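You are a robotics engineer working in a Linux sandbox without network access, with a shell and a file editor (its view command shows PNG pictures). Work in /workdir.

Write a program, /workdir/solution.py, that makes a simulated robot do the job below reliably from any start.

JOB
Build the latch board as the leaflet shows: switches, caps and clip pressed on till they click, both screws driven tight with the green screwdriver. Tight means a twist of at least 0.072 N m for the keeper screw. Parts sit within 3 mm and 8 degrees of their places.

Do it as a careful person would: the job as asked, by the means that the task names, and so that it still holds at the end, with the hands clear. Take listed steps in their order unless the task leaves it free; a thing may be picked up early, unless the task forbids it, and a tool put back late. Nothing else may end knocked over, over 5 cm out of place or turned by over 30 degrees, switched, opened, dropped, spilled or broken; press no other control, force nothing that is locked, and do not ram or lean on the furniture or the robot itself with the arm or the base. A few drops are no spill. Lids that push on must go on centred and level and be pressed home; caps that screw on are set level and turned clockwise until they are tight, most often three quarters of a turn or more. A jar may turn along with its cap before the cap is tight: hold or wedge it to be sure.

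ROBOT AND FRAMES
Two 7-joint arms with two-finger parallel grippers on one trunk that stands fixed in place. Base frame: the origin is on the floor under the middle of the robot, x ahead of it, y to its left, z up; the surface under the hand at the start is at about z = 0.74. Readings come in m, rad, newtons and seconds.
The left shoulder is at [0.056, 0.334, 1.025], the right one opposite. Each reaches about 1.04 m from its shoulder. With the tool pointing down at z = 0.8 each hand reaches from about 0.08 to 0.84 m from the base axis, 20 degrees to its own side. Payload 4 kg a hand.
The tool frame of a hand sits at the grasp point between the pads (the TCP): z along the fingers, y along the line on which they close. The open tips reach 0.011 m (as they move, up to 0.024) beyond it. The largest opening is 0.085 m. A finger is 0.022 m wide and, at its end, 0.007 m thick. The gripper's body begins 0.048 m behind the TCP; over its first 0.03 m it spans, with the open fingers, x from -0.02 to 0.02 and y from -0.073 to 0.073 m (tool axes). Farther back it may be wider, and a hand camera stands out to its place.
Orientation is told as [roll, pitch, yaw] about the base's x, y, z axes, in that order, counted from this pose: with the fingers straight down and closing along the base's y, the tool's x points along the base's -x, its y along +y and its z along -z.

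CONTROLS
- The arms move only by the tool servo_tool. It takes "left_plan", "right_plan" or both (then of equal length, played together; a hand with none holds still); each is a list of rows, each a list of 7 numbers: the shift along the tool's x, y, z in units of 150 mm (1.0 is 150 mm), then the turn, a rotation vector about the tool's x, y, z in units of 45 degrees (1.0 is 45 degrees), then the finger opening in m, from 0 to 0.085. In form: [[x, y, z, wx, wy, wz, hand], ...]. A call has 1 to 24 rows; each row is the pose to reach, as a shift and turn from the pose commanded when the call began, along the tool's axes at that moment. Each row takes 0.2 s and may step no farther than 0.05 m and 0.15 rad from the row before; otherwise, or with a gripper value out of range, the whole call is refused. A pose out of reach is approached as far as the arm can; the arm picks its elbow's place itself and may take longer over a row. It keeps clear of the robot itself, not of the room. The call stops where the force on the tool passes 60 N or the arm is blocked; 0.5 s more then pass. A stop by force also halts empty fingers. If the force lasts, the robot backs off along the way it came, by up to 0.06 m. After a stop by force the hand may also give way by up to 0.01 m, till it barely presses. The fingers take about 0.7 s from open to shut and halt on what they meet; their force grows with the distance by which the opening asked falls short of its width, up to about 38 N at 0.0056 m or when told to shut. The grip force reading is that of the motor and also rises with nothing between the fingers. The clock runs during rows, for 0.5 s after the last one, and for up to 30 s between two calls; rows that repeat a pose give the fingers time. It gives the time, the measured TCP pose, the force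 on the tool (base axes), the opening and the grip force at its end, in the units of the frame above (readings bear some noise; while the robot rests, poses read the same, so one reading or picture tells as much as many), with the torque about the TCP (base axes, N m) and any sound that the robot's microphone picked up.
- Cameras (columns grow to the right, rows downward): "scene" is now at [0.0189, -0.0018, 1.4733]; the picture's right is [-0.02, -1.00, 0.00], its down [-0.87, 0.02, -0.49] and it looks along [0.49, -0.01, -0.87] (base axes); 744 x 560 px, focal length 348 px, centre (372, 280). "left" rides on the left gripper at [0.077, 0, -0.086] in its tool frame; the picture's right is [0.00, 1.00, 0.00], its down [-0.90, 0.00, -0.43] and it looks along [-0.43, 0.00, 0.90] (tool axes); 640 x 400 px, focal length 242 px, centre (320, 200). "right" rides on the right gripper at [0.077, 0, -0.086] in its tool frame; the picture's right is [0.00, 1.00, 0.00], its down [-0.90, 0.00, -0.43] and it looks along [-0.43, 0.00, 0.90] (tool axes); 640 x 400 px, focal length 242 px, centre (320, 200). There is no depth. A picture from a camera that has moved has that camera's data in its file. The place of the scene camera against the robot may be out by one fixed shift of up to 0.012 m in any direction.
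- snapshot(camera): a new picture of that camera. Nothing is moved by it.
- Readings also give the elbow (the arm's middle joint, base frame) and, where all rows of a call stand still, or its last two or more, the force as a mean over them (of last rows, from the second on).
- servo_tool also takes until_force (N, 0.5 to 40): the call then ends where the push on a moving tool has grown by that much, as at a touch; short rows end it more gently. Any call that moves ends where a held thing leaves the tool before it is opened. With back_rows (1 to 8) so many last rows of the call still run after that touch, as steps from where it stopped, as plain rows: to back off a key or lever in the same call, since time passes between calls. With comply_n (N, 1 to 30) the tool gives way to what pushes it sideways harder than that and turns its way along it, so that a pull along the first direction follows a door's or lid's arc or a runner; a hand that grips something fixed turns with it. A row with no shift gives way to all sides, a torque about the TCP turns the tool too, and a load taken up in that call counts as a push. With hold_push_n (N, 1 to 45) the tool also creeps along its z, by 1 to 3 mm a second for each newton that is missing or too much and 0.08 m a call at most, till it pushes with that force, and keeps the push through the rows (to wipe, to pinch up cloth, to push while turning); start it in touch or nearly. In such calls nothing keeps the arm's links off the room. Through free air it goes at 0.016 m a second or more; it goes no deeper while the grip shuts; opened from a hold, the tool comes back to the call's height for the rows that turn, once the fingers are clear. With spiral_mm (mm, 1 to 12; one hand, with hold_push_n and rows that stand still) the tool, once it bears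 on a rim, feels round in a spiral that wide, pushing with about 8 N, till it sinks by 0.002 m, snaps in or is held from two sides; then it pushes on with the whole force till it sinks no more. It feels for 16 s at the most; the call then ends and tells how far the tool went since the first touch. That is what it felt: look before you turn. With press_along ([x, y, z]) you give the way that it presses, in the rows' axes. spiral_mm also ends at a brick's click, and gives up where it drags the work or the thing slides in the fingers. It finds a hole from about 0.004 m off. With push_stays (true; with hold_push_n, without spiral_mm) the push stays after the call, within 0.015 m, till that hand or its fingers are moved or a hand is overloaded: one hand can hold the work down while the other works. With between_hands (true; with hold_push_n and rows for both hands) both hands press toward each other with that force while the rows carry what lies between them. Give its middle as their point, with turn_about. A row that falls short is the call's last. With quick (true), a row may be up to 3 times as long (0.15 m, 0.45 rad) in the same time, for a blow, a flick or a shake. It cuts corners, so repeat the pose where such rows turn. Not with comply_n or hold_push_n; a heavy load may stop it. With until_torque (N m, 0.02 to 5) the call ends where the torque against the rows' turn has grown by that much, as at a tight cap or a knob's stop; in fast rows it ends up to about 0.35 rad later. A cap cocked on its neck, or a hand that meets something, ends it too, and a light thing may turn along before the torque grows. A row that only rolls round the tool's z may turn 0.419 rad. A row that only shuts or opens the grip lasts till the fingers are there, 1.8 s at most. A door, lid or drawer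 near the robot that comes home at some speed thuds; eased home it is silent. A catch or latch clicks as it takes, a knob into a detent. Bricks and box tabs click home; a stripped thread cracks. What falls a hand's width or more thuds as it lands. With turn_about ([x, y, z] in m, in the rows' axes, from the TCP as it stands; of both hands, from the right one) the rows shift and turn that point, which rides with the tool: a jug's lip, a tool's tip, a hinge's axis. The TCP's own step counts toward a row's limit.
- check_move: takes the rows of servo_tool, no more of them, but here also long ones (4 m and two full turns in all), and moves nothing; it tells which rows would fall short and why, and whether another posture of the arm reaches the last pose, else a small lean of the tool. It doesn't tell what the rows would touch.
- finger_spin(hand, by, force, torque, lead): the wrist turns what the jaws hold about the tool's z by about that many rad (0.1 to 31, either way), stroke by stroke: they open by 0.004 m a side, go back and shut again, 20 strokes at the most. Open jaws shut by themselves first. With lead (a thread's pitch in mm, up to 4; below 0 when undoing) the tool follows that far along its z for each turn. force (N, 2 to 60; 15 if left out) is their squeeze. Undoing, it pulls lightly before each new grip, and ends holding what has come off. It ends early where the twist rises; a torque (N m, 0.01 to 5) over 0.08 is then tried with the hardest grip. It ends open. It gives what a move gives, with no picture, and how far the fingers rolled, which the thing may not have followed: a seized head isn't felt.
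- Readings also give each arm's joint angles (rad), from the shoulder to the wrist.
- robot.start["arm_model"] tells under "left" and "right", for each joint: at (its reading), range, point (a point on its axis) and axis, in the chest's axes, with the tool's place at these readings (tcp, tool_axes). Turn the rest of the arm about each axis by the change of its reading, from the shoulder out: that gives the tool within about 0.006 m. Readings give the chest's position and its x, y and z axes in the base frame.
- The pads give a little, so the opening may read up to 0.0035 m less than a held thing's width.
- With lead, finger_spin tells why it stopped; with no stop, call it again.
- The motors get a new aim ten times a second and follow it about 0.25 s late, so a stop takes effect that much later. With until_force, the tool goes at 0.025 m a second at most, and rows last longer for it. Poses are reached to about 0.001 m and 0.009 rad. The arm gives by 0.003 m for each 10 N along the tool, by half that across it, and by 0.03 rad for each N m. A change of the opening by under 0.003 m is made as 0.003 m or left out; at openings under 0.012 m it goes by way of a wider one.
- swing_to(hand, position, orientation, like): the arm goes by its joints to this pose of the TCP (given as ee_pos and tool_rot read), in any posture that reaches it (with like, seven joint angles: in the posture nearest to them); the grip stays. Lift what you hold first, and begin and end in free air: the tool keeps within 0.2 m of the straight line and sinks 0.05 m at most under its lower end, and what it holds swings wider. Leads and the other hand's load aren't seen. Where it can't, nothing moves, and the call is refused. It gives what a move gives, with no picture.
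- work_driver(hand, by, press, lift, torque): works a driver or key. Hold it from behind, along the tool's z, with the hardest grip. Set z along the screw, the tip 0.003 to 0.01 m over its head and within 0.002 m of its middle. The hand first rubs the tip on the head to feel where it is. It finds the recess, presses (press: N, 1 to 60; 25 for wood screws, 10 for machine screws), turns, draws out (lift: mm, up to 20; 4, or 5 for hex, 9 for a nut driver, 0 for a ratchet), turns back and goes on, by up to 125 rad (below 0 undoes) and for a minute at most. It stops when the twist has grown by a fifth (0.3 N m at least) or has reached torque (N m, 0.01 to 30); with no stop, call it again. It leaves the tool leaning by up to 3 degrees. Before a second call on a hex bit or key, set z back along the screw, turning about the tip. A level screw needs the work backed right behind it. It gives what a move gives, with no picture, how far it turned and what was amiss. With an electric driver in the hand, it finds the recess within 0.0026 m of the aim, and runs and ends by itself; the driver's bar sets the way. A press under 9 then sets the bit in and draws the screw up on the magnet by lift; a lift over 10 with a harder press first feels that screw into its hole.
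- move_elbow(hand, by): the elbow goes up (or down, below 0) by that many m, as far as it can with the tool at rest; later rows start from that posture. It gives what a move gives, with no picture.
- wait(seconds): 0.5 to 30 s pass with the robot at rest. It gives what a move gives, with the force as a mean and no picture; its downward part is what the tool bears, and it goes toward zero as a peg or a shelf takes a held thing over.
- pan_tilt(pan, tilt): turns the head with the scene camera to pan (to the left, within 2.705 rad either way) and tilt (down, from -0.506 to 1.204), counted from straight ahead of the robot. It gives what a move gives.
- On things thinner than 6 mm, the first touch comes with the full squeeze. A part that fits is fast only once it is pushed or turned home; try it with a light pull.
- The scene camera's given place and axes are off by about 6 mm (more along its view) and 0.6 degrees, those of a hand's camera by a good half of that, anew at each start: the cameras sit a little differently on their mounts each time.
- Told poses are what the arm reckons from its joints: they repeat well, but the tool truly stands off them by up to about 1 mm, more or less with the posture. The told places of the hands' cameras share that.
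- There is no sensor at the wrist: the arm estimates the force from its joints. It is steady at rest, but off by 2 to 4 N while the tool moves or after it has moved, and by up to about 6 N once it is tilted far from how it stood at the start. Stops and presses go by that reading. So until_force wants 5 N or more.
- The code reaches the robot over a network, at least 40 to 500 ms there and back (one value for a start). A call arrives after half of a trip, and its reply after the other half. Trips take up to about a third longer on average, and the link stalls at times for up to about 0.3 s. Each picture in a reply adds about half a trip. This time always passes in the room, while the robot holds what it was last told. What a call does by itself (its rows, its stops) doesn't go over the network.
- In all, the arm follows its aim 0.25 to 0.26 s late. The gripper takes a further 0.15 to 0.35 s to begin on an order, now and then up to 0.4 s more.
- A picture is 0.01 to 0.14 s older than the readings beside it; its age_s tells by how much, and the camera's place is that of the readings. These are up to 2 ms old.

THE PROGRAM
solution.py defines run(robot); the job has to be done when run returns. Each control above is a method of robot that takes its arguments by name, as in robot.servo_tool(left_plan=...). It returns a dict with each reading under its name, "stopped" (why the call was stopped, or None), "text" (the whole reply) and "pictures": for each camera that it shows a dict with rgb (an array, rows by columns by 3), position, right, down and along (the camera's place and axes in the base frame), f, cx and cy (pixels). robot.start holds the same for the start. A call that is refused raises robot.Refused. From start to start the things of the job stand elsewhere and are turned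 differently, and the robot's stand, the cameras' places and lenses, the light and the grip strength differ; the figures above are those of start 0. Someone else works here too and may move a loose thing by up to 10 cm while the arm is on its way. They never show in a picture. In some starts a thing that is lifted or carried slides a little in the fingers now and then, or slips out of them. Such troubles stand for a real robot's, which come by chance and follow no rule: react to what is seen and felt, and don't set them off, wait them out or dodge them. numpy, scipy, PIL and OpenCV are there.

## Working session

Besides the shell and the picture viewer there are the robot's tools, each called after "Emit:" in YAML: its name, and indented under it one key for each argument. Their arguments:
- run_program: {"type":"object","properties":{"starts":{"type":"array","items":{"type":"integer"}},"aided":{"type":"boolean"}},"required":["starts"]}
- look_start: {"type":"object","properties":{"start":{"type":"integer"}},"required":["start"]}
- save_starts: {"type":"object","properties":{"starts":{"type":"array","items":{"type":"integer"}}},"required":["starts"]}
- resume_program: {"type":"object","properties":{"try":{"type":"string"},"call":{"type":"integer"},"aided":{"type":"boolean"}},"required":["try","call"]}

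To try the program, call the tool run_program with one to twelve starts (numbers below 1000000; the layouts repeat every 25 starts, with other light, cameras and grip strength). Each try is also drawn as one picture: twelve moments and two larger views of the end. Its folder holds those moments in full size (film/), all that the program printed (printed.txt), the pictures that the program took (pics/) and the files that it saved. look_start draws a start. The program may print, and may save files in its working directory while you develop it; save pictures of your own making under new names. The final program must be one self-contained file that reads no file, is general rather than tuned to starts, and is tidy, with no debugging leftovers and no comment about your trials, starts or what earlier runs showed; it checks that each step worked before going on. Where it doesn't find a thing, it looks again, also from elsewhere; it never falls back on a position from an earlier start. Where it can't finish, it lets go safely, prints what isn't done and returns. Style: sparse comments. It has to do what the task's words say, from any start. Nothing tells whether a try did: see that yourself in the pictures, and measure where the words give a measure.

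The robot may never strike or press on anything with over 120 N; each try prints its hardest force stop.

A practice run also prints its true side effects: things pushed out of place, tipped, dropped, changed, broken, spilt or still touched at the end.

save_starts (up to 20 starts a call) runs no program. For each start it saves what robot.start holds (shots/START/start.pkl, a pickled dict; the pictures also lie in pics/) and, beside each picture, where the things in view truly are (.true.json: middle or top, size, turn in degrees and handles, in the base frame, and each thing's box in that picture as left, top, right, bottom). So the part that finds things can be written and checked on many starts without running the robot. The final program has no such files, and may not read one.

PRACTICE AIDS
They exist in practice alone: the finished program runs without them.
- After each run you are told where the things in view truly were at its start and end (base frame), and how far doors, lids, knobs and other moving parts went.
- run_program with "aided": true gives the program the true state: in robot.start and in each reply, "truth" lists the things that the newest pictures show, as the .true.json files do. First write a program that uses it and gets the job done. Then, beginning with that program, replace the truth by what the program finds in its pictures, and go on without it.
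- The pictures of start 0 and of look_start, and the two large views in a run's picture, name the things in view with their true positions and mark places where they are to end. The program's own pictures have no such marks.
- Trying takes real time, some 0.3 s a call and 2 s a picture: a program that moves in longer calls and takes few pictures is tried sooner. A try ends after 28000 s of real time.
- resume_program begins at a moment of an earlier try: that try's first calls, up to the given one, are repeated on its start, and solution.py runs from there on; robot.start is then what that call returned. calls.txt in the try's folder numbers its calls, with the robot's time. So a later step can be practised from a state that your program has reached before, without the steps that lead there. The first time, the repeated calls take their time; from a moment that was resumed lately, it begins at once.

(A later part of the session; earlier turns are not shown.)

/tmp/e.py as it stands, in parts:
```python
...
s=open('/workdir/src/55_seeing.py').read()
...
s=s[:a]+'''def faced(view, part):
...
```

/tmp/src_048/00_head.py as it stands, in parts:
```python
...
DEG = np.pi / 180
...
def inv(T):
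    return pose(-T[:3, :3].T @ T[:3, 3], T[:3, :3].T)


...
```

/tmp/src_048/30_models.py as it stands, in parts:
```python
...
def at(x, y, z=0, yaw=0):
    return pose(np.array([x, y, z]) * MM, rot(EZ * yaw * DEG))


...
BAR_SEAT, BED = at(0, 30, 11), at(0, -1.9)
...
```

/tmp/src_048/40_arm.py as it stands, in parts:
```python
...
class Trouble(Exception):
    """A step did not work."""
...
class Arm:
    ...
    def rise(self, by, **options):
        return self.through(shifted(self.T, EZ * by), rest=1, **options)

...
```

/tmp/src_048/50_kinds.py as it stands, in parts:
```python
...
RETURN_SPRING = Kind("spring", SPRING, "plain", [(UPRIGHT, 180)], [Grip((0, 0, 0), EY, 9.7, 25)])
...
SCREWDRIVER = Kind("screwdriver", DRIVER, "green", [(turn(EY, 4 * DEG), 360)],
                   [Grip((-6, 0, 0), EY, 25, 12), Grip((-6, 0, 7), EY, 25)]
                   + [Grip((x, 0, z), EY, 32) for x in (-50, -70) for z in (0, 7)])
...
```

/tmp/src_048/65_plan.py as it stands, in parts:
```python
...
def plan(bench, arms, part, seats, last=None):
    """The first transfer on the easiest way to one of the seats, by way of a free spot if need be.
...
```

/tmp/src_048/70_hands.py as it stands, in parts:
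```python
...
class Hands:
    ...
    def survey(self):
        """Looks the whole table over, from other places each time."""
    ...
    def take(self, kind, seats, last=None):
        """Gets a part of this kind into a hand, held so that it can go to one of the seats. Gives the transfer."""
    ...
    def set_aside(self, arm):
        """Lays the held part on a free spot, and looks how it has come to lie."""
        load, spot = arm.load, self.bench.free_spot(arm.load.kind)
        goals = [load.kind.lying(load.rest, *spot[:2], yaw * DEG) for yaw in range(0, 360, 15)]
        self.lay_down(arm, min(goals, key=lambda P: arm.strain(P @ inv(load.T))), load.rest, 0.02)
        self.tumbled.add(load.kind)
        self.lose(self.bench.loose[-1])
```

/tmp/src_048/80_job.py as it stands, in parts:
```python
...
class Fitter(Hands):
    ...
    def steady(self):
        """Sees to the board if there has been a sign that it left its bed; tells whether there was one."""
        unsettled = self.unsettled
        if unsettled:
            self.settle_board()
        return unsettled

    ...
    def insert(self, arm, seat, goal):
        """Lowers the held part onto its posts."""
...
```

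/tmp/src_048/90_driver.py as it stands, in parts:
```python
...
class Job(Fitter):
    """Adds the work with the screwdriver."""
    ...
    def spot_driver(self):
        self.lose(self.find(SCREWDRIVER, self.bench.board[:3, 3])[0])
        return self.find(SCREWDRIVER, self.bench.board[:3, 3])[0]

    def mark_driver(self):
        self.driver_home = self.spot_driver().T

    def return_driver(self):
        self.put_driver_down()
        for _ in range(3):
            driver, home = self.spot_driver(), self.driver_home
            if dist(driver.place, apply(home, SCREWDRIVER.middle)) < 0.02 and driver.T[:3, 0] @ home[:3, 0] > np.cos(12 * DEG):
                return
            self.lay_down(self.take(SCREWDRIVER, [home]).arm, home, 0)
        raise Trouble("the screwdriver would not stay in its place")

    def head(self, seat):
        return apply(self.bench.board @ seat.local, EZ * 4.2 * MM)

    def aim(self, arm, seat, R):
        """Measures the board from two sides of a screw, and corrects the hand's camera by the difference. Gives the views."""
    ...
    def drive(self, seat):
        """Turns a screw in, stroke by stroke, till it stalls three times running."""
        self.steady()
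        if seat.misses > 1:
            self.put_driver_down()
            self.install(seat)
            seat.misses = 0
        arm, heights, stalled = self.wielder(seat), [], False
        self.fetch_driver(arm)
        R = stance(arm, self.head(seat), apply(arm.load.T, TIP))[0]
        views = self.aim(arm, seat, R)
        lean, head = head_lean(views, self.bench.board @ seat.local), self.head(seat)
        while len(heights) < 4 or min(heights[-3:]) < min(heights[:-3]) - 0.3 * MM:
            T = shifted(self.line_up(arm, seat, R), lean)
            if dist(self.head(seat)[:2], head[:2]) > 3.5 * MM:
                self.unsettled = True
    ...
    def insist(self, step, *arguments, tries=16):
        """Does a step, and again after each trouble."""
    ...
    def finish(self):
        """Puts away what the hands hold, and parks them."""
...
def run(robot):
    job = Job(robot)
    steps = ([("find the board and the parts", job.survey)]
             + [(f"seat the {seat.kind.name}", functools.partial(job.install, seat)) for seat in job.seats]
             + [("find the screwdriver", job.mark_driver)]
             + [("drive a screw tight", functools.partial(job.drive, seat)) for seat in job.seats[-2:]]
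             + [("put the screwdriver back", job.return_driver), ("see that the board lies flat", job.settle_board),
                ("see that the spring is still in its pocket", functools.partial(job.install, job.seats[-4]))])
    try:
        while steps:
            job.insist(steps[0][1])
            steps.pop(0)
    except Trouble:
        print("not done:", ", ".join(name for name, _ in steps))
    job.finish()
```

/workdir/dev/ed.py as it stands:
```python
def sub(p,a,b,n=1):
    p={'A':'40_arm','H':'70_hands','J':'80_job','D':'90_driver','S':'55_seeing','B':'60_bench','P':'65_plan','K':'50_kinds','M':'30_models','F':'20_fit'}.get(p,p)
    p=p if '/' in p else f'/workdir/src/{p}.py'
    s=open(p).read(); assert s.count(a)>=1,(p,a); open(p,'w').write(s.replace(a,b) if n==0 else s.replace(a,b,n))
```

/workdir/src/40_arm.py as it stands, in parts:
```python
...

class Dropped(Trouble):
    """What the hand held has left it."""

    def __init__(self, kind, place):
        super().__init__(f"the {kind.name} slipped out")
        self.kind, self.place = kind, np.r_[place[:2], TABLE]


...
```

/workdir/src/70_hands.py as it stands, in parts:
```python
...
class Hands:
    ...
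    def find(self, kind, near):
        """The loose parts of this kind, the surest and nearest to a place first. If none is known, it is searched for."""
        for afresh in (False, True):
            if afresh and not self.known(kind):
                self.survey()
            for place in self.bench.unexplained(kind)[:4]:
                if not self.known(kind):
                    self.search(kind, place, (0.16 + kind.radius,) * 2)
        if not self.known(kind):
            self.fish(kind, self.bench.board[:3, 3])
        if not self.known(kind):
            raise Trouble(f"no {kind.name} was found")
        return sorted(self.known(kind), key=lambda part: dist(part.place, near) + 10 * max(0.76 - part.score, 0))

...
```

View /tmp/a.png

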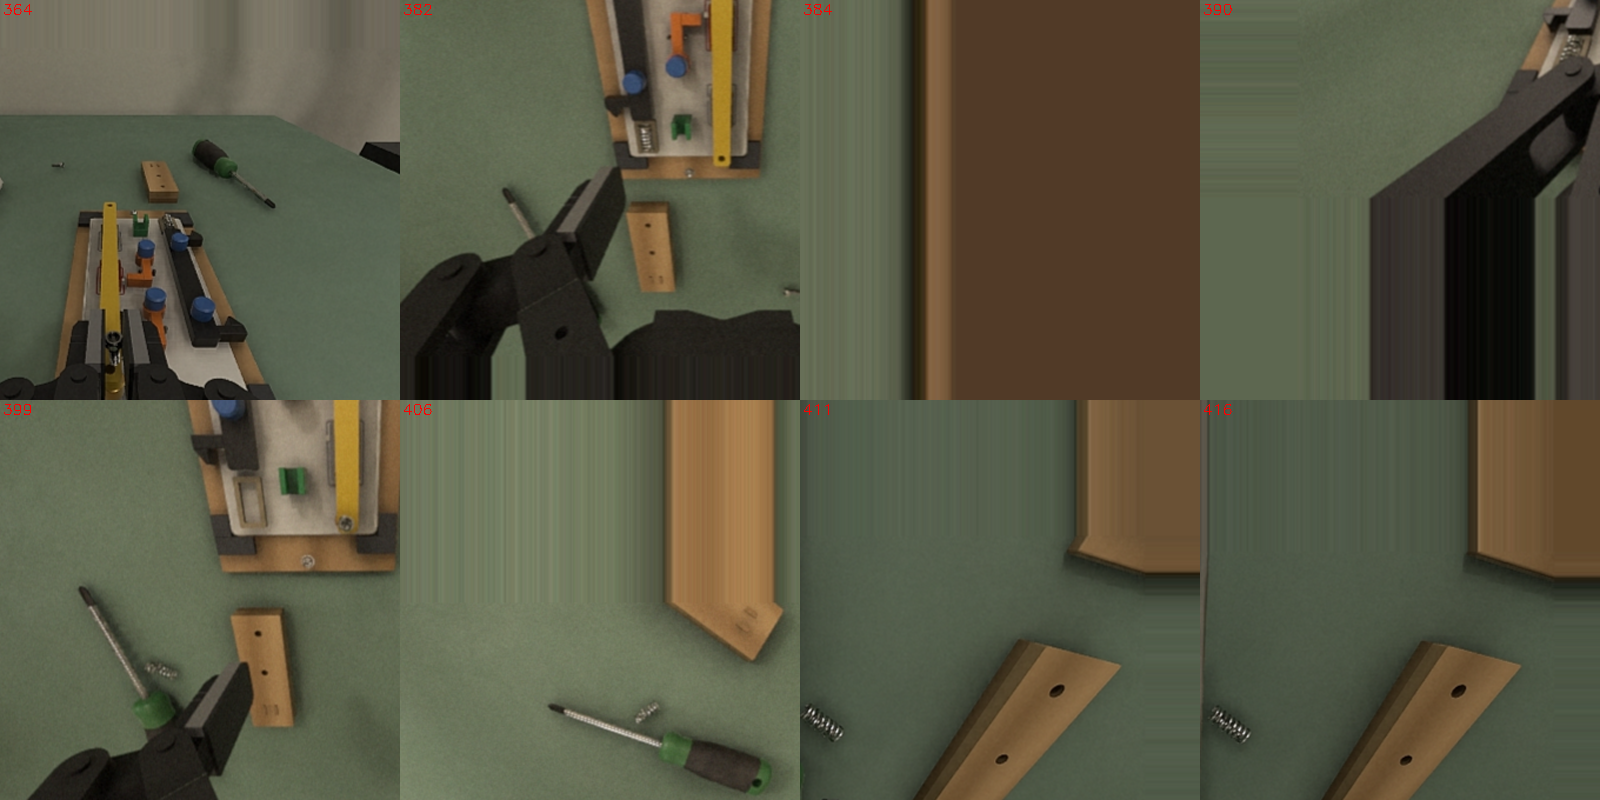

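```bash
cd /workdir && sed -n '660,800p' runs/048_start133/log.txt | grep -v -E "inspect" | cut -c1-190 | head -70; for r in 124 131; do echo == $r; grep -n -B9 -A14 "heard: pop" runs/048_start$r/log.txt | cut -c1-230; done
```

```text
 719   1693     = search True
 719   1693    = find (<spring r0 [ 513.3 -245.6] yaw-25 s0.91>)
 719   1693    = plan None
 719   1693    shove  <spring r0 [ 513.3 -245.6] yaw-25 s0.91> ..
 719   1693     = plan None
 719   1693     = plan <T R w10/18 lean35 roll0 st0.0 ->0 g[ 2.   0.  25.8]>
 722   1707     . l 6 {'until_force': 6} [ 506.9 -225.   767.7] F [ 1.5 -0.6  1.2] Mz0.18 w0.0 
 723   1710     . l 10 {'until_force': 12} [ 521.8 -252.4  767.8] F [1.2 0.2 1.4] Mz0.11 w0.0 
 724   1711     lose  <spring r0 [ 535.8 -284.6] yaw-25 s0.91>
 724   1711      search  spring [ 535.8 -284.6  744.9] (0.26 0.2 0.26)
 735   1742      = search False
 735   1742     search  spring [ 607.2 -244.6  740. ] (0.172 0.172)
 739   1750     = search False
 739   1750     search  spring [ 822.  -238.5  740. ] (0.172 0.172)
 743   1758     = search False
 743   1758     survey 
 770   1806     search  spring [ 853.1 -241.4  740. ] (0.172 0.172)
 774   1841     = search False
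 774   1841     search  spring [ 607.3 -245.3  740. ] (0.172 0.172)
 778   1849     = search False
 778   1849     search  spring [912.3 202.1 740. ] (0.172 0.172)
 783   1861     = search False
 783   1861     fish  spring [642.7 -28.6 750.3]
 794   1891      = measure_board (pic787 pic790 pic792 pic794) found 0.56 d[ 0.5 -0.4 -0.5] r[-0.  0. -0.]
 794   1891      = hull NONE
 794   1891     = fish False
 794   1891    !! find Trouble no spring was found
 794   1891   !! take Trouble no spring was found
 794   1891  !! install Trouble no spring was found
 794   1891  recover  no spring was found
 794   1891  install  <spring 84,-30>
 794   1891   take  spring ..
 794   1891     search  spring [ 853.1 -241.4  740. ] (0.172 0.172)
 800   1907     = search False
 800   1907     search  spring [ 607.3 -245.3  740. ] (0.172 0.172)
 804   1915     = search False
 804   1915     search  spring [912.3 202.1 740. ] (0.172 0.172)
 809   1926     = search False
 809   1926     survey 
 837   1982     search  spring [ 853.9 -240.8  740. ] (0.172 0.172)
 841   2004     = search False
 841   2004     search  spring [ 954.6 -259.8  740. ] (0.172 0.172)
 846   2015     = search False
 846   2015     search  spring [ 607.4 -244.8  740. ] (0.172 0.172)
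 850   2024     = search False
 850   2024     fish  spring [643.2 -29.  749.8]
 860   2048      = measure_board (pic852 pic856 pic858 pic860) found 0.558 d[-0.  -0.1  0.1] r[-0.   0.  -0.1]
 860   2048      = hull 48 mid [656.6 -31.8 757.2] size [8.7 4.3 8.7] low 753.0
 873   2087       . r 0 {'hand': 'right', 'by': 0.034752135761382134} [ 446.8 -301.7  903.2] F [-0.5 -1.2  0.1] Mz0.21 w84.9 
 876   2094      = measure_board (pic864 pic868 pic871 pic876) found 0.596 d[-0.2 -0.1  0.2] r[-0.  -0.   0.1]
 876   2094      = hull 1166 mid [658.  -33.4 761.9] size [14. 18. 27.] low 752.0
 876   2094      = pose [652.6 -30.3 761.5] tilt 56 
 876   2094      = plan_pinch (R [652.6 -30.3 788.4][179.9  -4.7   0. ] 0.0128)
 880   2114      . r 15 {'until_force': 5} [653.8 -30.4 788.2] F [-0.4 -1.8  3.8] Mz0.12 w12.3 stopped in row 15 (right hand): FORCE
 882   2118     !! fish Trouble the fingers missed the spring
 882   2118    !! find Trouble the fingers missed the spring
 882   2118   !! take Trouble the fingers missed the spring
 882   2118  !! install Trouble the fingers missed the spring
 882   2118  recover  the fingers missed the spring
 883   2119  install  <spring 84,-30>
 883   2119   take  spring ..
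 883   2119     search  spring [ 853.9 -240.8  740. ] (0.172 0.172)
 887   2130     = search False
== 124
165- 209    388    pick  <cap r0 [ 792.5 -277.5] yaw-167 s0.85> <T R w14/26 lean10 roll0 st0.1 ->-1 g[-6.   0.  21.1]>
166- 211    392     . r 5 {'until_force': 6} [ 795.4 -277.3  765.5] F [-0.8  1.9  1.6] Mz0.09 w26.5 stopped in row 5 (right hand): FORCE
167- 213    395   = take <T R w14/26 lean10 roll0 st0.1 ->-1 g[-6.   0.  21.1]>
168- 213    395   insert  R <cap 35,-30> [613.1 -64.2 758.8][  0.1  -0.1 -90.3]
169- 215    399    = measure_hold pic215 ok True d[ 0.   0.1 -0. ] r[ 0.  -0.2  0. ]
170- 215    399    = measure_board (pic215) found 0.734 d[ 0.2 -0.   0.9] r[-0.  -0.   0.2]
171- 217    402    . r 5 {'until_force': 6} [614.  -66.7 787. ] F [-1.8 -1.2  4.5] Mz0.19 w13.9 
172- 218    404    . r 8 {'hold_push_n': 30} [613.1 -67.2 783.2] F [-0.3  0.2 29.2] Mz0.27 w14.3 heard: snap
173- 219    406    . r 6 {'hold_push_n': 3} [613.5 -66.8 783.4] F [-2.9 -0.2  5.9] Mz0.25 w14.3 
174: 220    408   . r 3  [613.1 -66.5 784.5] F [-0.8 -0.1 -0.4] Mz0.09 w20.4 heard: pop
175- 221    409   press  <cap 35,-30>
176- 222    409     = measure_board (pic222) found 0.73 d[ 0.4  0.2 -0.5] r[0.  0.  0.1]
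177- 222    409    = verify pic222 [-0.3  0.6  0.2] r[ 0.2 -0.1  0. ]
178- 225    414     . r 8 {'until_force': 6} [613.5 -70.2 796.5] F [-2.2 -1.   0.9] Mz0.16 w0.0 stopped in row 6 (right hand): FORCE
179- 225    414    = touch 0.00149
180- 226    416    . r 8 {'hold_push_n': 30} [613.1 -70.7 794.5] F [-1.8  0.3 31.6] Mz0.12 w0.0 heard: snap
181- 227    418    . r 6 {'hold_push_n': 3} [613.5 -70.3 795.3] F [-0.3  0.2  3.5] Mz0.10 w0.0 
182- 228    419   = press True
183- 229    419    = measure_board (pic229) found 0.72 d[-0.1  0.2  0. ] r[ 0.  -0.  -0.1]
184- 229    419   = verify pic229 [-0.1  0.3  0.1] r[0.1 0.  0. ]
185- 229    419  install  <clip 72,0>
186- 229    419   take  clip ..
187- 229    419    = find (<clip r1 [ 670.2 -231.2] yaw-25 s0.97>)
188- 229    419    = plan <T R w14/26 lean0 roll0 st0.0 ->1 g[ 0.   0.  18.3]>
== 131
147- 191    396    pick  <cap r0 [378.1  74.3] yaw-77 s0.86> <T R w14/26 lean0 roll0 st0.0 ->-1 g[ 0.   0.  20.3]>
148- 193    401     . r 6 {'until_force': 6} [378.1  74.6 763.6] F [-0.3  0.3  1.6] Mz-0.04 w26.0 stopped in row 6 (right hand): FORCE
149- 195    404   = take <T R w14/26 lean0 roll0 st0.0 ->-1 g[ 0.   0.  20.3]>
150- 195    404   insert  R <cap -45,-30> [613.5  15.8 759.1][  0.1  -0.  -89.9]
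151- 197    407    = measure_hold pic197 ok True d[-0.2 -0.4 -0.1] r[-0.   0.1  0. ]
152- 197    407    = measure_board (pic197) found 0.589 d[-0.4  0.1  0. ] r[-0.  -0.  -0.1]
153- 199    411    . r 5 {'until_force': 6} [613.3  16.3 789.5] F [0.3 0.1 0. ] Mz0.07 w13.7 stopped in row 4 (right hand): FORCE
154- 200    419    . r 3 {'hold_push_n': 10, 'spiral_mm': 3} [611.9  14.9 785.2] F [0.4 2.3 0.1] Mz0.06 w13.7 the right tool went since the first touch: [-0.0017, -0.0015, -0.0043] | stopped in row 3 (right hand): it sank and bear
155- 201    421    . r 8 {'hold_push_n': 30} [611.2  14.8 782.9] F [ 0.8  1.3 29.9] Mz-0.03 w13.7 heard: snap
156: 202    424    . r 6 {'hold_push_n': 3} [611.5  14.9 782.9] F [1.3 1.9 3.5] Mz0.01 w13.7 heard: pop
157- 203    426   . r 3  [611.5  14.9 782.9] F [ 0.3  1.2 -0.3] Mz0.03 w19.6 heard: snap
158- 205    427    = measure_board (pic205) found 0.578 d[-0.1 -0.1  0.1] r[ 0.  -0.  -0.1]
159- 205    427   = verify pic205 [ 0.3 -0.1  0.2] r[-0.   0.1 -0. ]
160- 205    427  install  <cap 35,-30>
161- 205    427   take  cap ..
162- 205    427    = find (<cap r0 [766.  208.6] yaw54 s0.85>)
163- 205    427    = plan <T L w14/26 lean10 roll0 st0.0 ->-1 g[-6.   0.  21.1]>
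164- 209    440    = approach <cap r0 [766. 208.] yaw154 s0.78>
165- 209    440    pick  <cap r0 [766. 208.] yaw154 s0.78> <T L w14/26 lean10 roll0 st0.0 ->-1 g[-6.   0.  21.1]>
166- 211    445     . l 6 {'until_force': 6} [767.3 206.5 765.2] F [ 1.1 -0.7  1.4] Mz-0.06 w26.0 stopped in row 6 (left hand): FORCE
167- 213    448   = take <T L w14/26 lean10 roll0 st0.0 ->-1 g[-6.   0.  21.1]>
168- 213    448   insert  L <cap 35,-30> [612.8 -64.3 759.2][ 0.   0.1 89.8]
169- 215    451    = measure_hold pic215 ok True d[-0.6 -0.1 -0.1] r[0. 0. 0.]
170- 215    451    = measure_board (pic215) found 0.526 d[ 0.4 -0.7 -0.4] r[0.  0.  0.1]
```

```bash
cd /workdir && for r in runs/043* runs/047* runs/048*; do s=$(grep -E " shove  <" $r/log.txt | sed -E 's/.*shove  (<[^>]*>).*/\1/' | tr '\n' ' '); [ -n "$s" ] && echo "$r $s :: $(grep -m1 -o -E 'find \(<screwdriver[^>]*>' $r/log.txt)"; done; cat dev/r9.py | head -40; cat dev/build.py; grep -n "def depth" -A8 src/10_shapes.py
```

```text
runs/043_start101 <screw r0 [620.1   3.4] yaw166 s0.79> <screw r0 [582.  -27.1] yaw-87 s0.77> <screw r0 [602.  -57.8] yaw-90 s0.87>  :: find (<screwdriver r0 [ 476.4 -254.5] yaw97 s0.85>
runs/043_start104 <screw r0 [783.2 -77. ] yaw89 s0.82>  :: find (<screwdriver r0 [ 494.  -171.3] yaw98 s0.86>
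runs/043_start106 <spring r0 [ 644.2 -270.1] yaw-175 s0.85>  :: find (<screwdriver r0 [ 467.1 -233.2] yaw113 s0.89>
runs/043_start110 <spring r0 [ 693.9 -168.6] yaw177 s0.96>  :: find (<screwdriver r0 [ 473.4 -269.4] yaw97 s0.89>
runs/047_start119 <spring r0 [ 622.6 -321.5] yaw-138 s0.93>  :: find (<screwdriver r0 [ 450.7 -240.2] yaw108 s0.91>
runs/048_start126 <screw r0 [617.8   4.5] yaw137 s0.71>  :: find (<screwdriver r0 [ 475.8 -254.3] yaw96 s0.93>
runs/048_start129 <screw r0 [782.9 -77. ] yaw82 s0.86>  :: find (<screwdriver r0 [ 492.4 -171.1] yaw98 s0.82>
runs/048_start133 <spring r0 [ 513.3 -245.6] yaw-25 s0.91>  :: find (<screwdriver r0 [ 497.4 -268.6] yaw102 s0.82>
runs/048_start135 <spring r0 [ 694.  -168.5] yaw179 s0.99>  :: find (<screwdriver r0 [ 473.4 -268.7] yaw97 s0.92>


def _run(robot):
    job = Job(robot)
    for arm in job.arms: arm.rise(0.03)
    job.bench.seated = [(s.kind.shape, s.local) for s in job.seats[:8]]
    def find_board(views, bulky):
        b = job.bench; b.board = at(642.1, -30, 750, -90); b.fixture = at(643.3, -30, 750, -90) @ inv(BED)
    job.bench.find_board = find_board
    job.survey()
    s = job.seats[7]
    s.arm, s.hand, s.snapped = job.arms[1], inv(at(641, -29, 751, -90)) @ pose([0.641, -0.053, 0.7851], facing(-90 * DEG)), True
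    job.unsettled = True
    job.insist(job.steady, tries=3)
    for s in job.seats[8:11]:
        job.insist(job.install, s, tries=4)
    job.finish()
import glob, sys
files=sorted(glob.glob('/workdir/src/[0-9]*.py'))
args=sys.argv[1:]
if args and args[0].isdigit():
    files=[f for f in files if f.split('/')[-1][:2]<=args[0]]; args=args[1:]
open('/workdir/solution.py','w').write(''.join(open(f).read() for f in files+['/workdir/dev/'+a for a in args]))
import py_compile; py_compile.compile('/workdir/solution.py',cfile='/tmp/x.pyc',doraise=True)
21:    def depth(self, points):
22-        return (self.offsets - points @ self.normals.T).min(-1)
23-
24-    def hides(self, eye, points):
25-        miss = np.linalg.norm(np.cross(unit(points - eye), self.corners.mean(0) - eye), axis=1).min()
26-        if miss > np.linalg.norm(np.ptp(self.corners, axis=0)) or self.depth(eye) > 0:
27-            return np.zeros(len(points), bool)
28-        rate = (points - eye) @ self.normals.T
29-        rate[np.abs(rate) < 1e-12] = 1e-12
--
120:    def depth(self, points):
121-        return np.max([s.depth(points) for s in self.solids], 0)
122-
123-    def hides(self, eye, points):
124-        points = points + 0.25 * MM * unit(eye - points)
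125-        return np.any([s.hides(eye, points) for s in self.solids], 0)
126-
127-    def outline(self, eye):
128-        """Indices of the edge points that show from this place."""
```

```bash
cd /workdir && python - <<'EOF'
import sys; sys.path.insert(0,'dev')
from ed import sub
sub('A','''class Dropped(Trouble):''','''class Missing(Trouble):
    """A part shows nowhere."""

    def __init__(self, kind):
        super().__init__(f"no {kind.name} was found")
        self.kind = kind


class Dropped(Trouble):''')
sub('H','''            raise Trouble(f"no {kind.name} was found")''','''            raise Missing(kind)''')
sub('D','''    def mark_driver(self):
        self.driver_home = self.spot_driver().T
''','''    def mark_driver(self):
        if self.driver_home is None:
            self.driver_home = self.spot_driver().T

    def clear_driver(self):
        """Carries the screwdriver to a free spot, since it may hide a part or hem it in."""
        self.mark_driver()
        self.set_aside(self.take(SCREWDRIVER, [self.driver_home]).arm)

    def shove(self, part, seats):
        loose = self.bench.loose
        self.bench.loose = [p for p in loose if p is part or p.kind is not SCREWDRIVER]
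        hemmed = plan(self.bench, self.arms, part, seats) is not None
        self.bench.loose = loose
        return self.clear_driver() if hemmed else super().shove(part, seats)
''')
sub('D','''        self.steady()
        if self.pending:
            self.pending()
''','''        self.steady()
        if isinstance(trouble, Missing) and trouble.kind is not SCREWDRIVER:
            self.clear_driver()
        if self.pending:
            self.pending()
''')
sub('D','''             + [("put the screwdriver back", job.return_driver), ("see that the board lies flat", job.settle_board),
                ("see that the spring is still in its pocket", functools.partial(job.install, job.seats[-4]))])''',
'''             + [("see that the board lies flat", job.settle_board),
                ("see that the spring is still in its pocket", functools.partial(job.install, job.seats[-4])),
                ("put the screwdriver back", job.return_driver)])''')
EOF
cat > dev/r10.py <<'EOF'


def _run(robot):
    job = Job(robot)
    for arm in job.arms: arm.rise(0.03)
    job.bench.seated = [(s.kind.shape, s.local) for s in job.seats if s.kind is not RETURN_SPRING]
    def find_board(views, bulky):
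        b = job.bench; b.board = at(642.8, -29.5, 750, -90); b.fixture = at(643.3, -30, 750, -90) @ inv(BED)
    job.bench.find_board = find_board
    job.survey()
    job.insist(job.install, job.seats[-4], tries=4)
    job.insist(job.return_driver, tries=4)
    job.finish()
EOF
grep -n "_run\b" dev/trace.py; python dev/build.py trace.py r10.py; sed -n '/    def finish/,/^def run/p' src/90_driver.py
```

```text
106:_run = run
108:    try: _run(robot)
    def finish(self):
        """Puts away what the hands hold, and parks them."""
        with contextlib.suppress(Trouble):
            self.insist(self.put_driver_down if self.driver_home is not None else self.recover, tries=3)
        for arm in self.arms:
            with contextlib.suppress(Trouble):
                if arm.load:
                    arm.feel_down(shifted(arm.T, EZ * (TABLE - arm.T[2, 3])))
                    self.let_go(arm, by=0.02)
        for arm in self.arms:
            with contextlib.suppress(Trouble):
                self.insist(self.park, arm, tries=3)


def run(robot):
```

```bash
cd /workdir && python - <<'EOF'
import sys; sys.path.insert(0,'dev')
from ed import sub
sub('D','''> np.cos(12 * DEG):
                return
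''','''> np.cos(12 * DEG):
                self.driver_home = None
                return
''')
sub('D','''self.insist(self.put_driver_down if self.driver_home is not None else self.recover, tries=3)''','''self.insist(self.recover if self.driver_home is None else self.return_driver, tries=3)''')
sub('D','''    """Adds the work with the screwdriver."""''','''    """Adds the work with the screwdriver. driver_home: where it has yet to go back to."""''')
EOF
python dev/build.py trace.py r10.py
```

```text
(no output)
```

Emit:
resume_program:
  try: "048_start133"
  call: 404

```text
start 133: the program ran to its end; ended at 1059 s after 98 calls; force stops 0; side effects: none; picture: runs/049_start133/film.png
truly, at the start (base frame, m): cam lever middle [0.683, 0.257, 0.744], turned -175.0 degrees; cam lever middle [0.821, 0.241, 0.744], turned 89.0 degrees; latch slide middle [0.42, -0.079, 0.744], turned -15.0 degrees; return spring middle [0.745, -0.167, 0.745], turned 142.0 degrees; keeper bar middle [0.755, 0.063, 0.744], turned 106.0 degrees; black microswitch middle [0.431, 0.042, 0.745], turned -2.0 degrees; red microswitch middle [0.631, 0.166, 0.745], turned -81.0 degrees; grey microswitch middle [0.699, 0.207, 0.745], turned -125.0 degrees; push cap middle [0.545, 0.212, 0.745], turned 29.0 degrees; push cap middle [0.77, -0.118, 0.745], turned 114.0 degrees; push cap middle [0.467, 0.171, 0.745], turned 35.0 degrees; push cap middle [0.672, -0.249, 0.745], turned -25.0 degrees; wire clip middle [0.728, -0.231, 0.747], turned 134.0 degrees; keeper screw middle [0.556, -0.142, 0.743], turned 18.0 degrees; keeper screw middle [0.753, -0.32, 0.743], turned -75.0 degrees; green screwdriver middle [0.496, -0.269, 0.755], turned 102.0 degrees
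truly, at the end (base frame, m): cam lever middle [0.647, 0.019, 0.754], turned -93.0 degrees; cam lever middle [0.647, -0.041, 0.754], turned -92.0 degrees; latch slide middle [0.604, -0.03, 0.754], turned -90.0 degrees; return spring middle [0.613, -0.113, 0.755], turned -89.0 degrees; keeper bar middle [0.674, -0.029, 0.765], turned 90.0 degrees; black microswitch middle [0.671, 0.025, 0.755], turned -90.0 degrees; red microswitch middle [0.672, -0.033, 0.755], turned -89.0 degrees; grey microswitch middle [0.672, -0.091, 0.755], turned -90.0 degrees; push cap middle [0.613, 0.015, 0.765], turned -173.0 degrees; push cap middle [0.643, 0.006, 0.765], turned -147.0 degrees; wire clip middle [0.643, -0.102, 0.759], turned -90.0 degrees; keeper screw middle [0.673, 0.065, 0.768], turned 108.0 degrees; start keycap middle [0.545, 0.442, 0.746], turned -94.0 degrees; seven keycap middle [0.545, 0.5, 0.746], turned -101.0 degrees; two keycap middle [0.545, 0.384, 0.746], turned -87.0 degrees; green screwdriver middle [0.497, -0.27, 0.755], turned 103.0 degrees
```

```bash
cd /workdir && grep -v -E "inspect| \. " runs/049_start133/log.txt | cut -c1-170 | head -60; python dev/build.py && grep -c "development tracing" solution.py; python -m pyflakes solution.py 2>&1 | head; grep -n "#" solution.py | cut -c1-150; grep -n -E "open\(|pickle|truth|print\(" solution.py | cut -c1-140
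```

```text
   3    868  survey 
  46    943  install  <spring 84,-30>
  46    943   take  spring ..
  46    943    = find (<spring r0 [ 514.  -245.1] yaw-13 s0.81>)
  46    943    = plan None
  46    943    lose  <spring r0 [ 514.  -245.1] yaw-13 s0.81>
  46    943     search  spring [ 514.  -245.1  744.9] (0.26 0.2 0.26)
  48    953     = search True
  48    953    = find (<spring r0 [ 513.2 -245.1] yaw-29 s0.92>)
  48    953    = plan None
  48    953    shove  <spring r0 [ 513.2 -245.1] yaw-29 s0.92> ..
  48    953     = plan <T R w10/22 lean0 roll0 st0.0 ->-1 g[ 0.   0.  20.4]>
  48    953     = find (<screwdriver r0 [ 496.5 -268.1] yaw102 s0.86>)
  48    953     lose  <screwdriver r0 [ 496.5 -268.1] yaw102 s0.86>
  48    953      search  screwdriver [ 496.5 -268.1  752.5] (0.26 0.2 0.26)
  50    956      = search True
  50    956     = find (<screwdriver r0 [ 497.3 -269.6] yaw102 s0.85>)
  50    956     take  screwdriver ([ 498.6 -275.7  752.9][ -3.6   2.9 101.9])
  50    956      = find (<screwdriver r0 [ 497.3 -269.6] yaw102 s0.85>)
  50    956      = plan <T R w25/37 lean4 roll0 st0.0 ->-1 g[ 0.   0.  12.3]>
  52    961      = approach <screwdriver r0 [ 497.3 -269.2] yaw102 s0.83>
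  52    961      pick  <screwdriver r0 [ 497.3 -269.2] yaw102 s0.83> <T R w25/37 lean4 roll0 st0.0 ->-1 g[ 0.   0.  12.3]>
  56    970     = take <T R w25/37 lean4 roll0 st0.0 ->-1 g[ 0.   0.  12.3]>
  56    970     set_aside  R
  56    970      lay_down  R [416.9   0.  752.9][0. 4. 0.] 0 0.02
  61    980      lose  <screwdriver r0 [423.1   0. ] yaw0 s0.83>
  61    980       search  screwdriver [423.1   0.  752.5] (0.26 0.2 0.26)
  63    984       = search True
  63    984    = find (<spring r0 [ 513.2 -245.1] yaw-29 s0.92>)
  63    984    = plan <T R w10/22 lean0 roll0 st0.0 ->-1 g[ 0.   0.  20.4]>
  65    991    = approach <spring r0 [ 513.9 -245.7] yaw-24 s0.91>
  65    991    pick  <spring r0 [ 513.9 -245.7] yaw-24 s0.91> <T R w10/22 lean0 roll0 st0.0 ->-1 g[ 0.   0.  20.4]>
  69    999   = take <T R w10/22 lean0 roll0 st0.0 ->-1 g[ 0.   0.  20.4]>
  69    999   insert  R <spring 84,-30> [ 612.8 -113.5  758.4][  0.   0. -90.]
  71   1002    = measure_board (pic71) found 0.584 d[0.5 0.6 0.3] r[ 0.  -0.   0.3]
  77   1012   = measure_board (pic77) found 0.578 d[ 0.   0.1 -0. ] r[-0.  0.  0.]
  77   1012   bed  <spring 84,-30>
  81   1021    = touch -0.00121
  82   1023   = bed -0.00121
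  82   1023  return_driver 
  82   1023   = find (<screwdriver r0 [423.1   0.7] yaw1 s0.83>)
  82   1023   lose  <screwdriver r0 [423.1   0.7] yaw1 s0.83>
  82   1023    search  screwdriver [423.1   0.7 752.5] (0.26 0.2 0.26)
  84   1027    = search True
  84   1027   = find (<screwdriver r0 [422.9   1.2] yaw1 s0.81>)
  84   1027   take  screwdriver ([ 498.6 -275.7  752.9][ -3.6   2.9 101.9])
  84   1027    = find (<screwdriver r0 [422.9   1.2] yaw1 s0.81>)
  84   1027    = plan <T R w25/37 lean4 roll0 st0.0 ->-1 g[ 0.   0.  12.3]>
  86   1033    = approach <screwdriver r0 [423.5   0.8] yaw1 s0.78>
  86   1033    pick  <screwdriver r0 [423.5   0.8] yaw1 s0.78> <T R w25/37 lean4 roll0 st0.0 ->-1 g[ 0.   0.  12.3]>
  90   1041   = take <T R w25/37 lean4 roll0 st0.0 ->-1 g[ 0.   0.  12.3]>
  90   1041   lay_down  R [ 498.6 -275.7  752.9][ -3.6   2.9 101.9] 0
  95   1052   = find (<screwdriver r0 [ 497.3 -269.6] yaw102 s0.78>)
  95   1052   lose  <screwdriver r0 [ 497.3 -269.6] yaw102 s0.78>
  95   1052    search  screwdriver [ 497.3 -269.6  752.5] (0.26 0.2 0.26)
  97   1055    = search True
  97   1055   = find (<screwdriver r0 [ 498.1 -270.6] yaw102 s0.85>)
  97   1055  finish 
  97   1055   recover 
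  98   1059  end
0
python3.13: No module named pyflakes
17:# ---------------------------------------------------------------- poses (4 x 4 matrices)
64:# ---------------------------------------------------------------- shapes (given in mm)
208:# ---------------------------------------------------------------- pictures and model fitting
333:# ---------------------------------------------------------------- the things of the job
401:# ---------------------------------------------------------------- the gripper (tool axes)
461:# ---------------------------------------------------------------- the arms
705:# ---------------------------------------------------------------- kinds of parts
707:# Colours as (log red / green, log blue / green), less those of the mat.
769:# ---------------------------------------------------------------- telling the parts in a picture
1038:# ---------------------------------------------------------------- the bench
1203:# ---------------------------------------------------------------- parts that lie anyhow
1307:# ---------------------------------------------------------------- choosing grasps
1421:            if kind is KEEPER_SCREW:  # from beyond the bar's end, where the hand stays clear of the bar
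1523:# ---------------------------------------------------------------- going about the bench
1758:        if arm.opening > arm.grip + 0.6 * MM:  # the fingers have come down on something wider
1792:        if kind in SHINY:  # round things need the fingertips as low as they go
1879:# ---------------------------------------------------------------- seating the parts
2184:# ---------------------------------------------------------------- driving the screws
2486:            else:  # a tip that still bears on the recess's flanks would lift the board
2521:            except Exception as new:  # a misread picture may also end in a numerical error
1083:    def footprint(self, shape, T, margin):
1105:        self.clutter, self.loose = taken & ~self.footprint(FIXTURE, self.fixture, 3) & ~grown(self.big, 2), []
1115:        self.big = (bulky & ~self.footprint(FIXTURE, self.fixture, 3)) | (behind > 0)
1159:        self.clutter = self.clutter & ~self.footprint(shape, T, 3)
1164:        self.clutter = self.clutter | self.footprint(part.kind.shape, part.T, 0)
2143:            print(f"the {kind.name} went onto its seat, but does not show clearly there")
2160:            return print(f"the {kind.name} stands high in its hole")
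2523:                print(f"trouble: {trouble}")
2554:        print("not done:", ", ".join(name for name, _ in steps))
```

Emit:
run_program:
  starts: [136,137]

```text
start 136: the program ran to its end; ended at 1628 s after 760 calls; force stops 0; side effects: none; picture: runs/050_start136/film.png
truly, at the start (base frame, m): cam lever middle [0.473, -0.029, 0.744], turned -83.0 degrees; cam lever middle [0.564, 0.035, 0.744], turned 151.0 degrees; latch slide middle [0.416, 0.037, 0.744], turned 92.0 degrees; return spring middle [0.542, -0.196, 0.745], turned 163.0 degrees; keeper bar middle [0.735, -0.356, 0.744], turned 87.0 degrees; black microswitch middle [0.75, -0.166, 0.745], turned 13.0 degrees; red microswitch middle [0.803, 0.184, 0.745], turned -100.0 degrees; grey microswitch middle [0.769, -0.101, 0.745], turned 18.0 degrees; push cap middle [0.512, -0.071, 0.745], turned -58.0 degrees; push cap middle [0.68, 0.078, 0.745], turned -36.0 degrees; push cap middle [0.529, 0.095, 0.745], turned -97.0 degrees; push cap middle [0.664, -0.36, 0.745], turned -160.0 degrees; wire clip middle [0.549, -0.024, 0.747], turned -90.0 degrees; keeper screw middle [0.521, -0.006, 0.743], turned 17.0 degrees; keeper screw middle [0.579, -0.459, 0.744], turned 164.0 degrees; screw rest middle [0.605, -0.345, 0.749], turned -90.0 degrees
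truly, at the end (base frame, m): cam lever middle [0.647, -0.081, 0.754], turned -91.0 degrees; cam lever middle [0.647, -0.141, 0.754], turned -90.0 degrees; latch slide middle [0.604, -0.129, 0.754], turned -91.0 degrees; return spring middle [0.613, -0.213, 0.755], turned 90.0 degrees; keeper bar middle [0.673, -0.131, 0.765], turned 90.0 degrees; black microswitch middle [0.672, -0.076, 0.755], turned -90.0 degrees; red microswitch middle [0.672, -0.134, 0.755], turned -91.0 degrees; grey microswitch middle [0.671, -0.192, 0.755], turned -91.0 degrees; push cap middle [0.643, -0.094, 0.765], turned -140.0 degrees; push cap middle [0.613, -0.085, 0.765], turned -92.0 degrees; push cap middle [0.613, -0.165, 0.765], turned -113.0 degrees; push cap middle [0.643, -0.154, 0.765], turned 138.0 degrees; wire clip middle [0.643, -0.202, 0.759], turned -91.0 degrees; keeper screw middle [0.674, -0.036, 0.763], turned 45.0 degrees; green screwdriver middle [0.372, -0.238, 0.755], turned 86.0 degrees; seven keycap middle [0.545, 0.4, 0.746], turned -101.0 degrees
trouble: the grey switch slipped out
trouble: the cam lever slipped out
trouble: the cam lever slid in the fingers
trouble: the cam lever slipped out
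trouble: the screwdriver slipped out

start 137: the program ran to its end; ended at 1621 s after 722 calls; force stops 0; side effects: none; picture: runs/050_start137/film.png
truly, at the start (base frame, m): cam lever middle [0.538, -0.118, 0.744], turned 157.0 degrees; cam lever middle [0.414, 0.042, 0.744], turned 46.0 degrees; latch slide middle [0.563, 0.066, 0.744], turned 93.0 degrees; return spring middle [0.62, -0.035, 0.745], turned -179.0 degrees; keeper bar middle [0.811, -0.226, 0.744], turned -82.0 degrees; black microswitch middle [0.586, 0.209, 0.745], turned 37.0 degrees; red microswitch middle [0.624, 0.106, 0.745], turned 160.0 degrees; grey microswitch middle [0.764, 0.107, 0.745], turned 92.0 degrees; push cap middle [0.592, -0.168, 0.745], turned -81.0 degrees; push cap middle [0.514, -0.24, 0.745], turned 35.0 degrees; push cap middle [0.704, 0.128, 0.745], turned 105.0 degrees; wire clip middle [0.488, 0.199, 0.747], turned -177.0 degrees; keeper screw middle [0.482, -0.072, 0.743], turned -142.0 degrees; green screwdriver middle [0.581, -0.298, 0.755], turned 81.0 degrees; two keycap middle [0.595, 0.334, 0.746], turned -87.0 degrees; zero keycap middle [0.653, 0.334, 0.746], turned -89.0 degrees
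truly, at the end (base frame, m): cam lever middle [0.698, -0.031, 0.754], turned -90.0 degrees; cam lever middle [0.698, -0.092, 0.754], turned -92.0 degrees; latch slide middle [0.654, -0.081, 0.754], turned -90.0 degrees; return spring middle [0.663, -0.164, 0.755], turned 90.0 degrees; keeper bar middle [0.724, -0.081, 0.765], turned -90.0 degrees; black microswitch middle [0.722, -0.026, 0.755], turned -90.0 degrees; red microswitch middle [0.722, -0.084, 0.755], turned -90.0 degrees; grey microswitch middle [0.722, -0.142, 0.755], turned -90.0 degrees; push cap middle [0.693, -0.044, 0.765], turned 154.0 degrees; push cap middle [0.693, -0.104, 0.765], turned -92.0 degrees; push cap middle [0.663, -0.035, 0.765], turned 173.0 degrees; push cap middle [0.663, -0.115, 0.765], turned 4.0 degrees; wire clip middle [0.693, -0.152, 0.759], turned -90.0 degrees; keeper screw middle [0.724, 0.014, 0.763], turned 34.0 degrees; seven keycap middle [0.595, 0.45, 0.746], turned -101.0 degrees; start keycap middle [0.595, 0.392, 0.746], turned -94.0 degrees
trouble: the black switch slipped out
trouble: the black switch slipped out
```

```bash
cd /workdir && cmp solution.py runs/050_start137/solution.py && echo same
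```

```text
same
```

View /workdir/runs/050_start136/film.png

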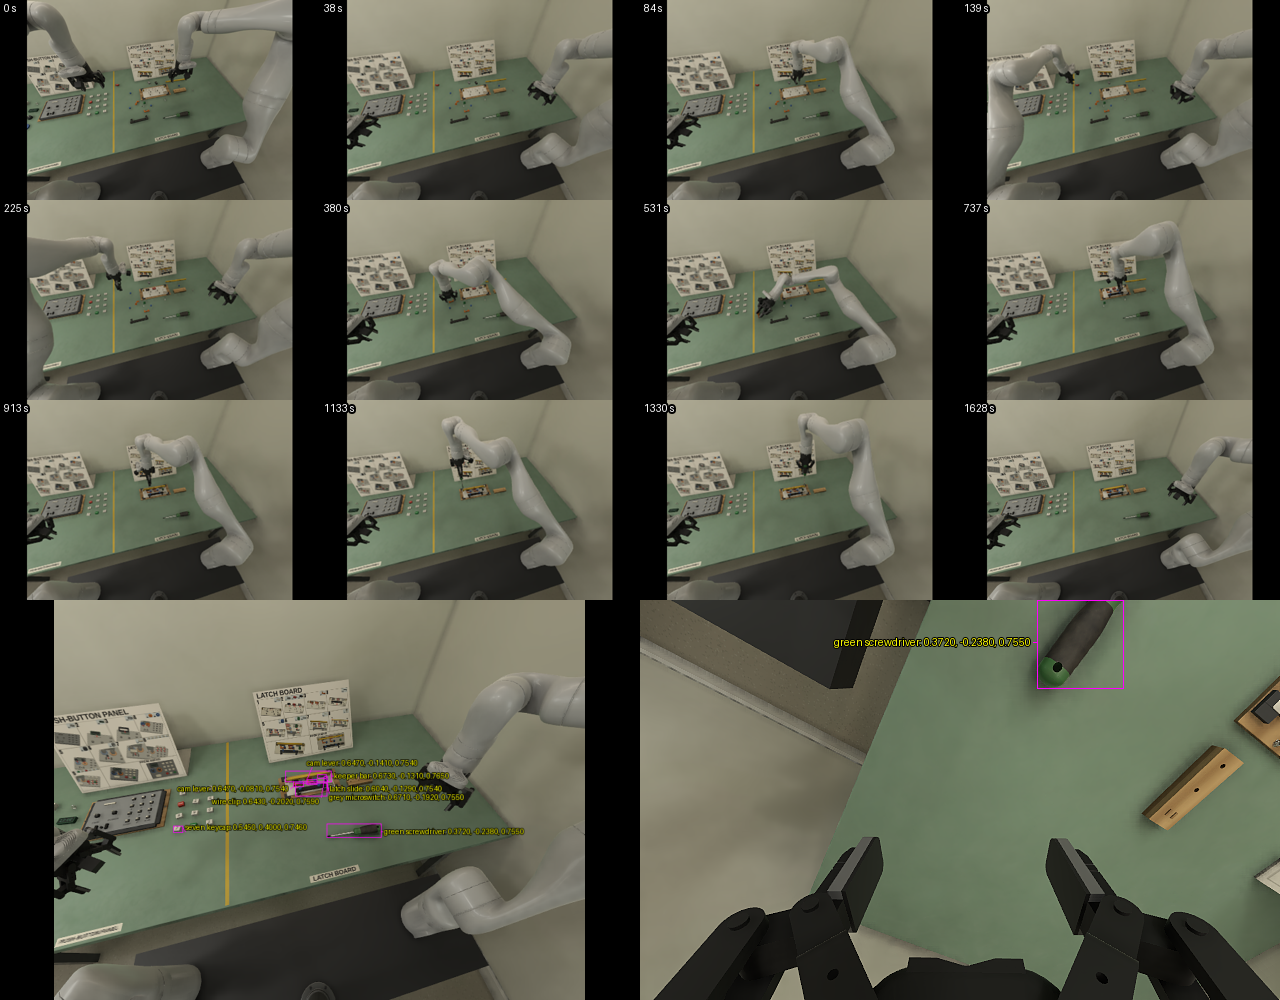

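View /workdir/runs/050_start137/film.png

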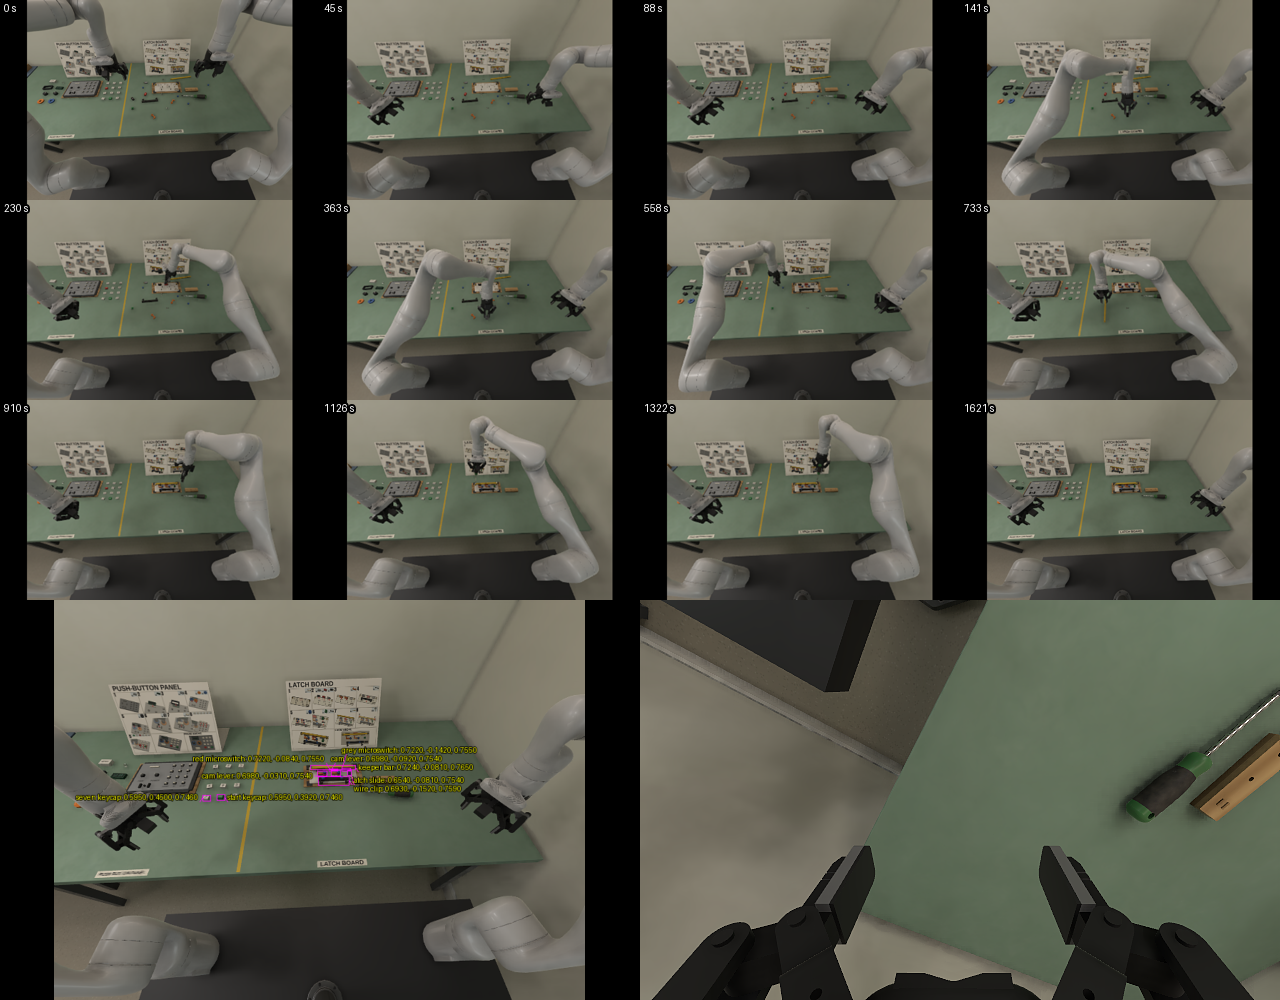

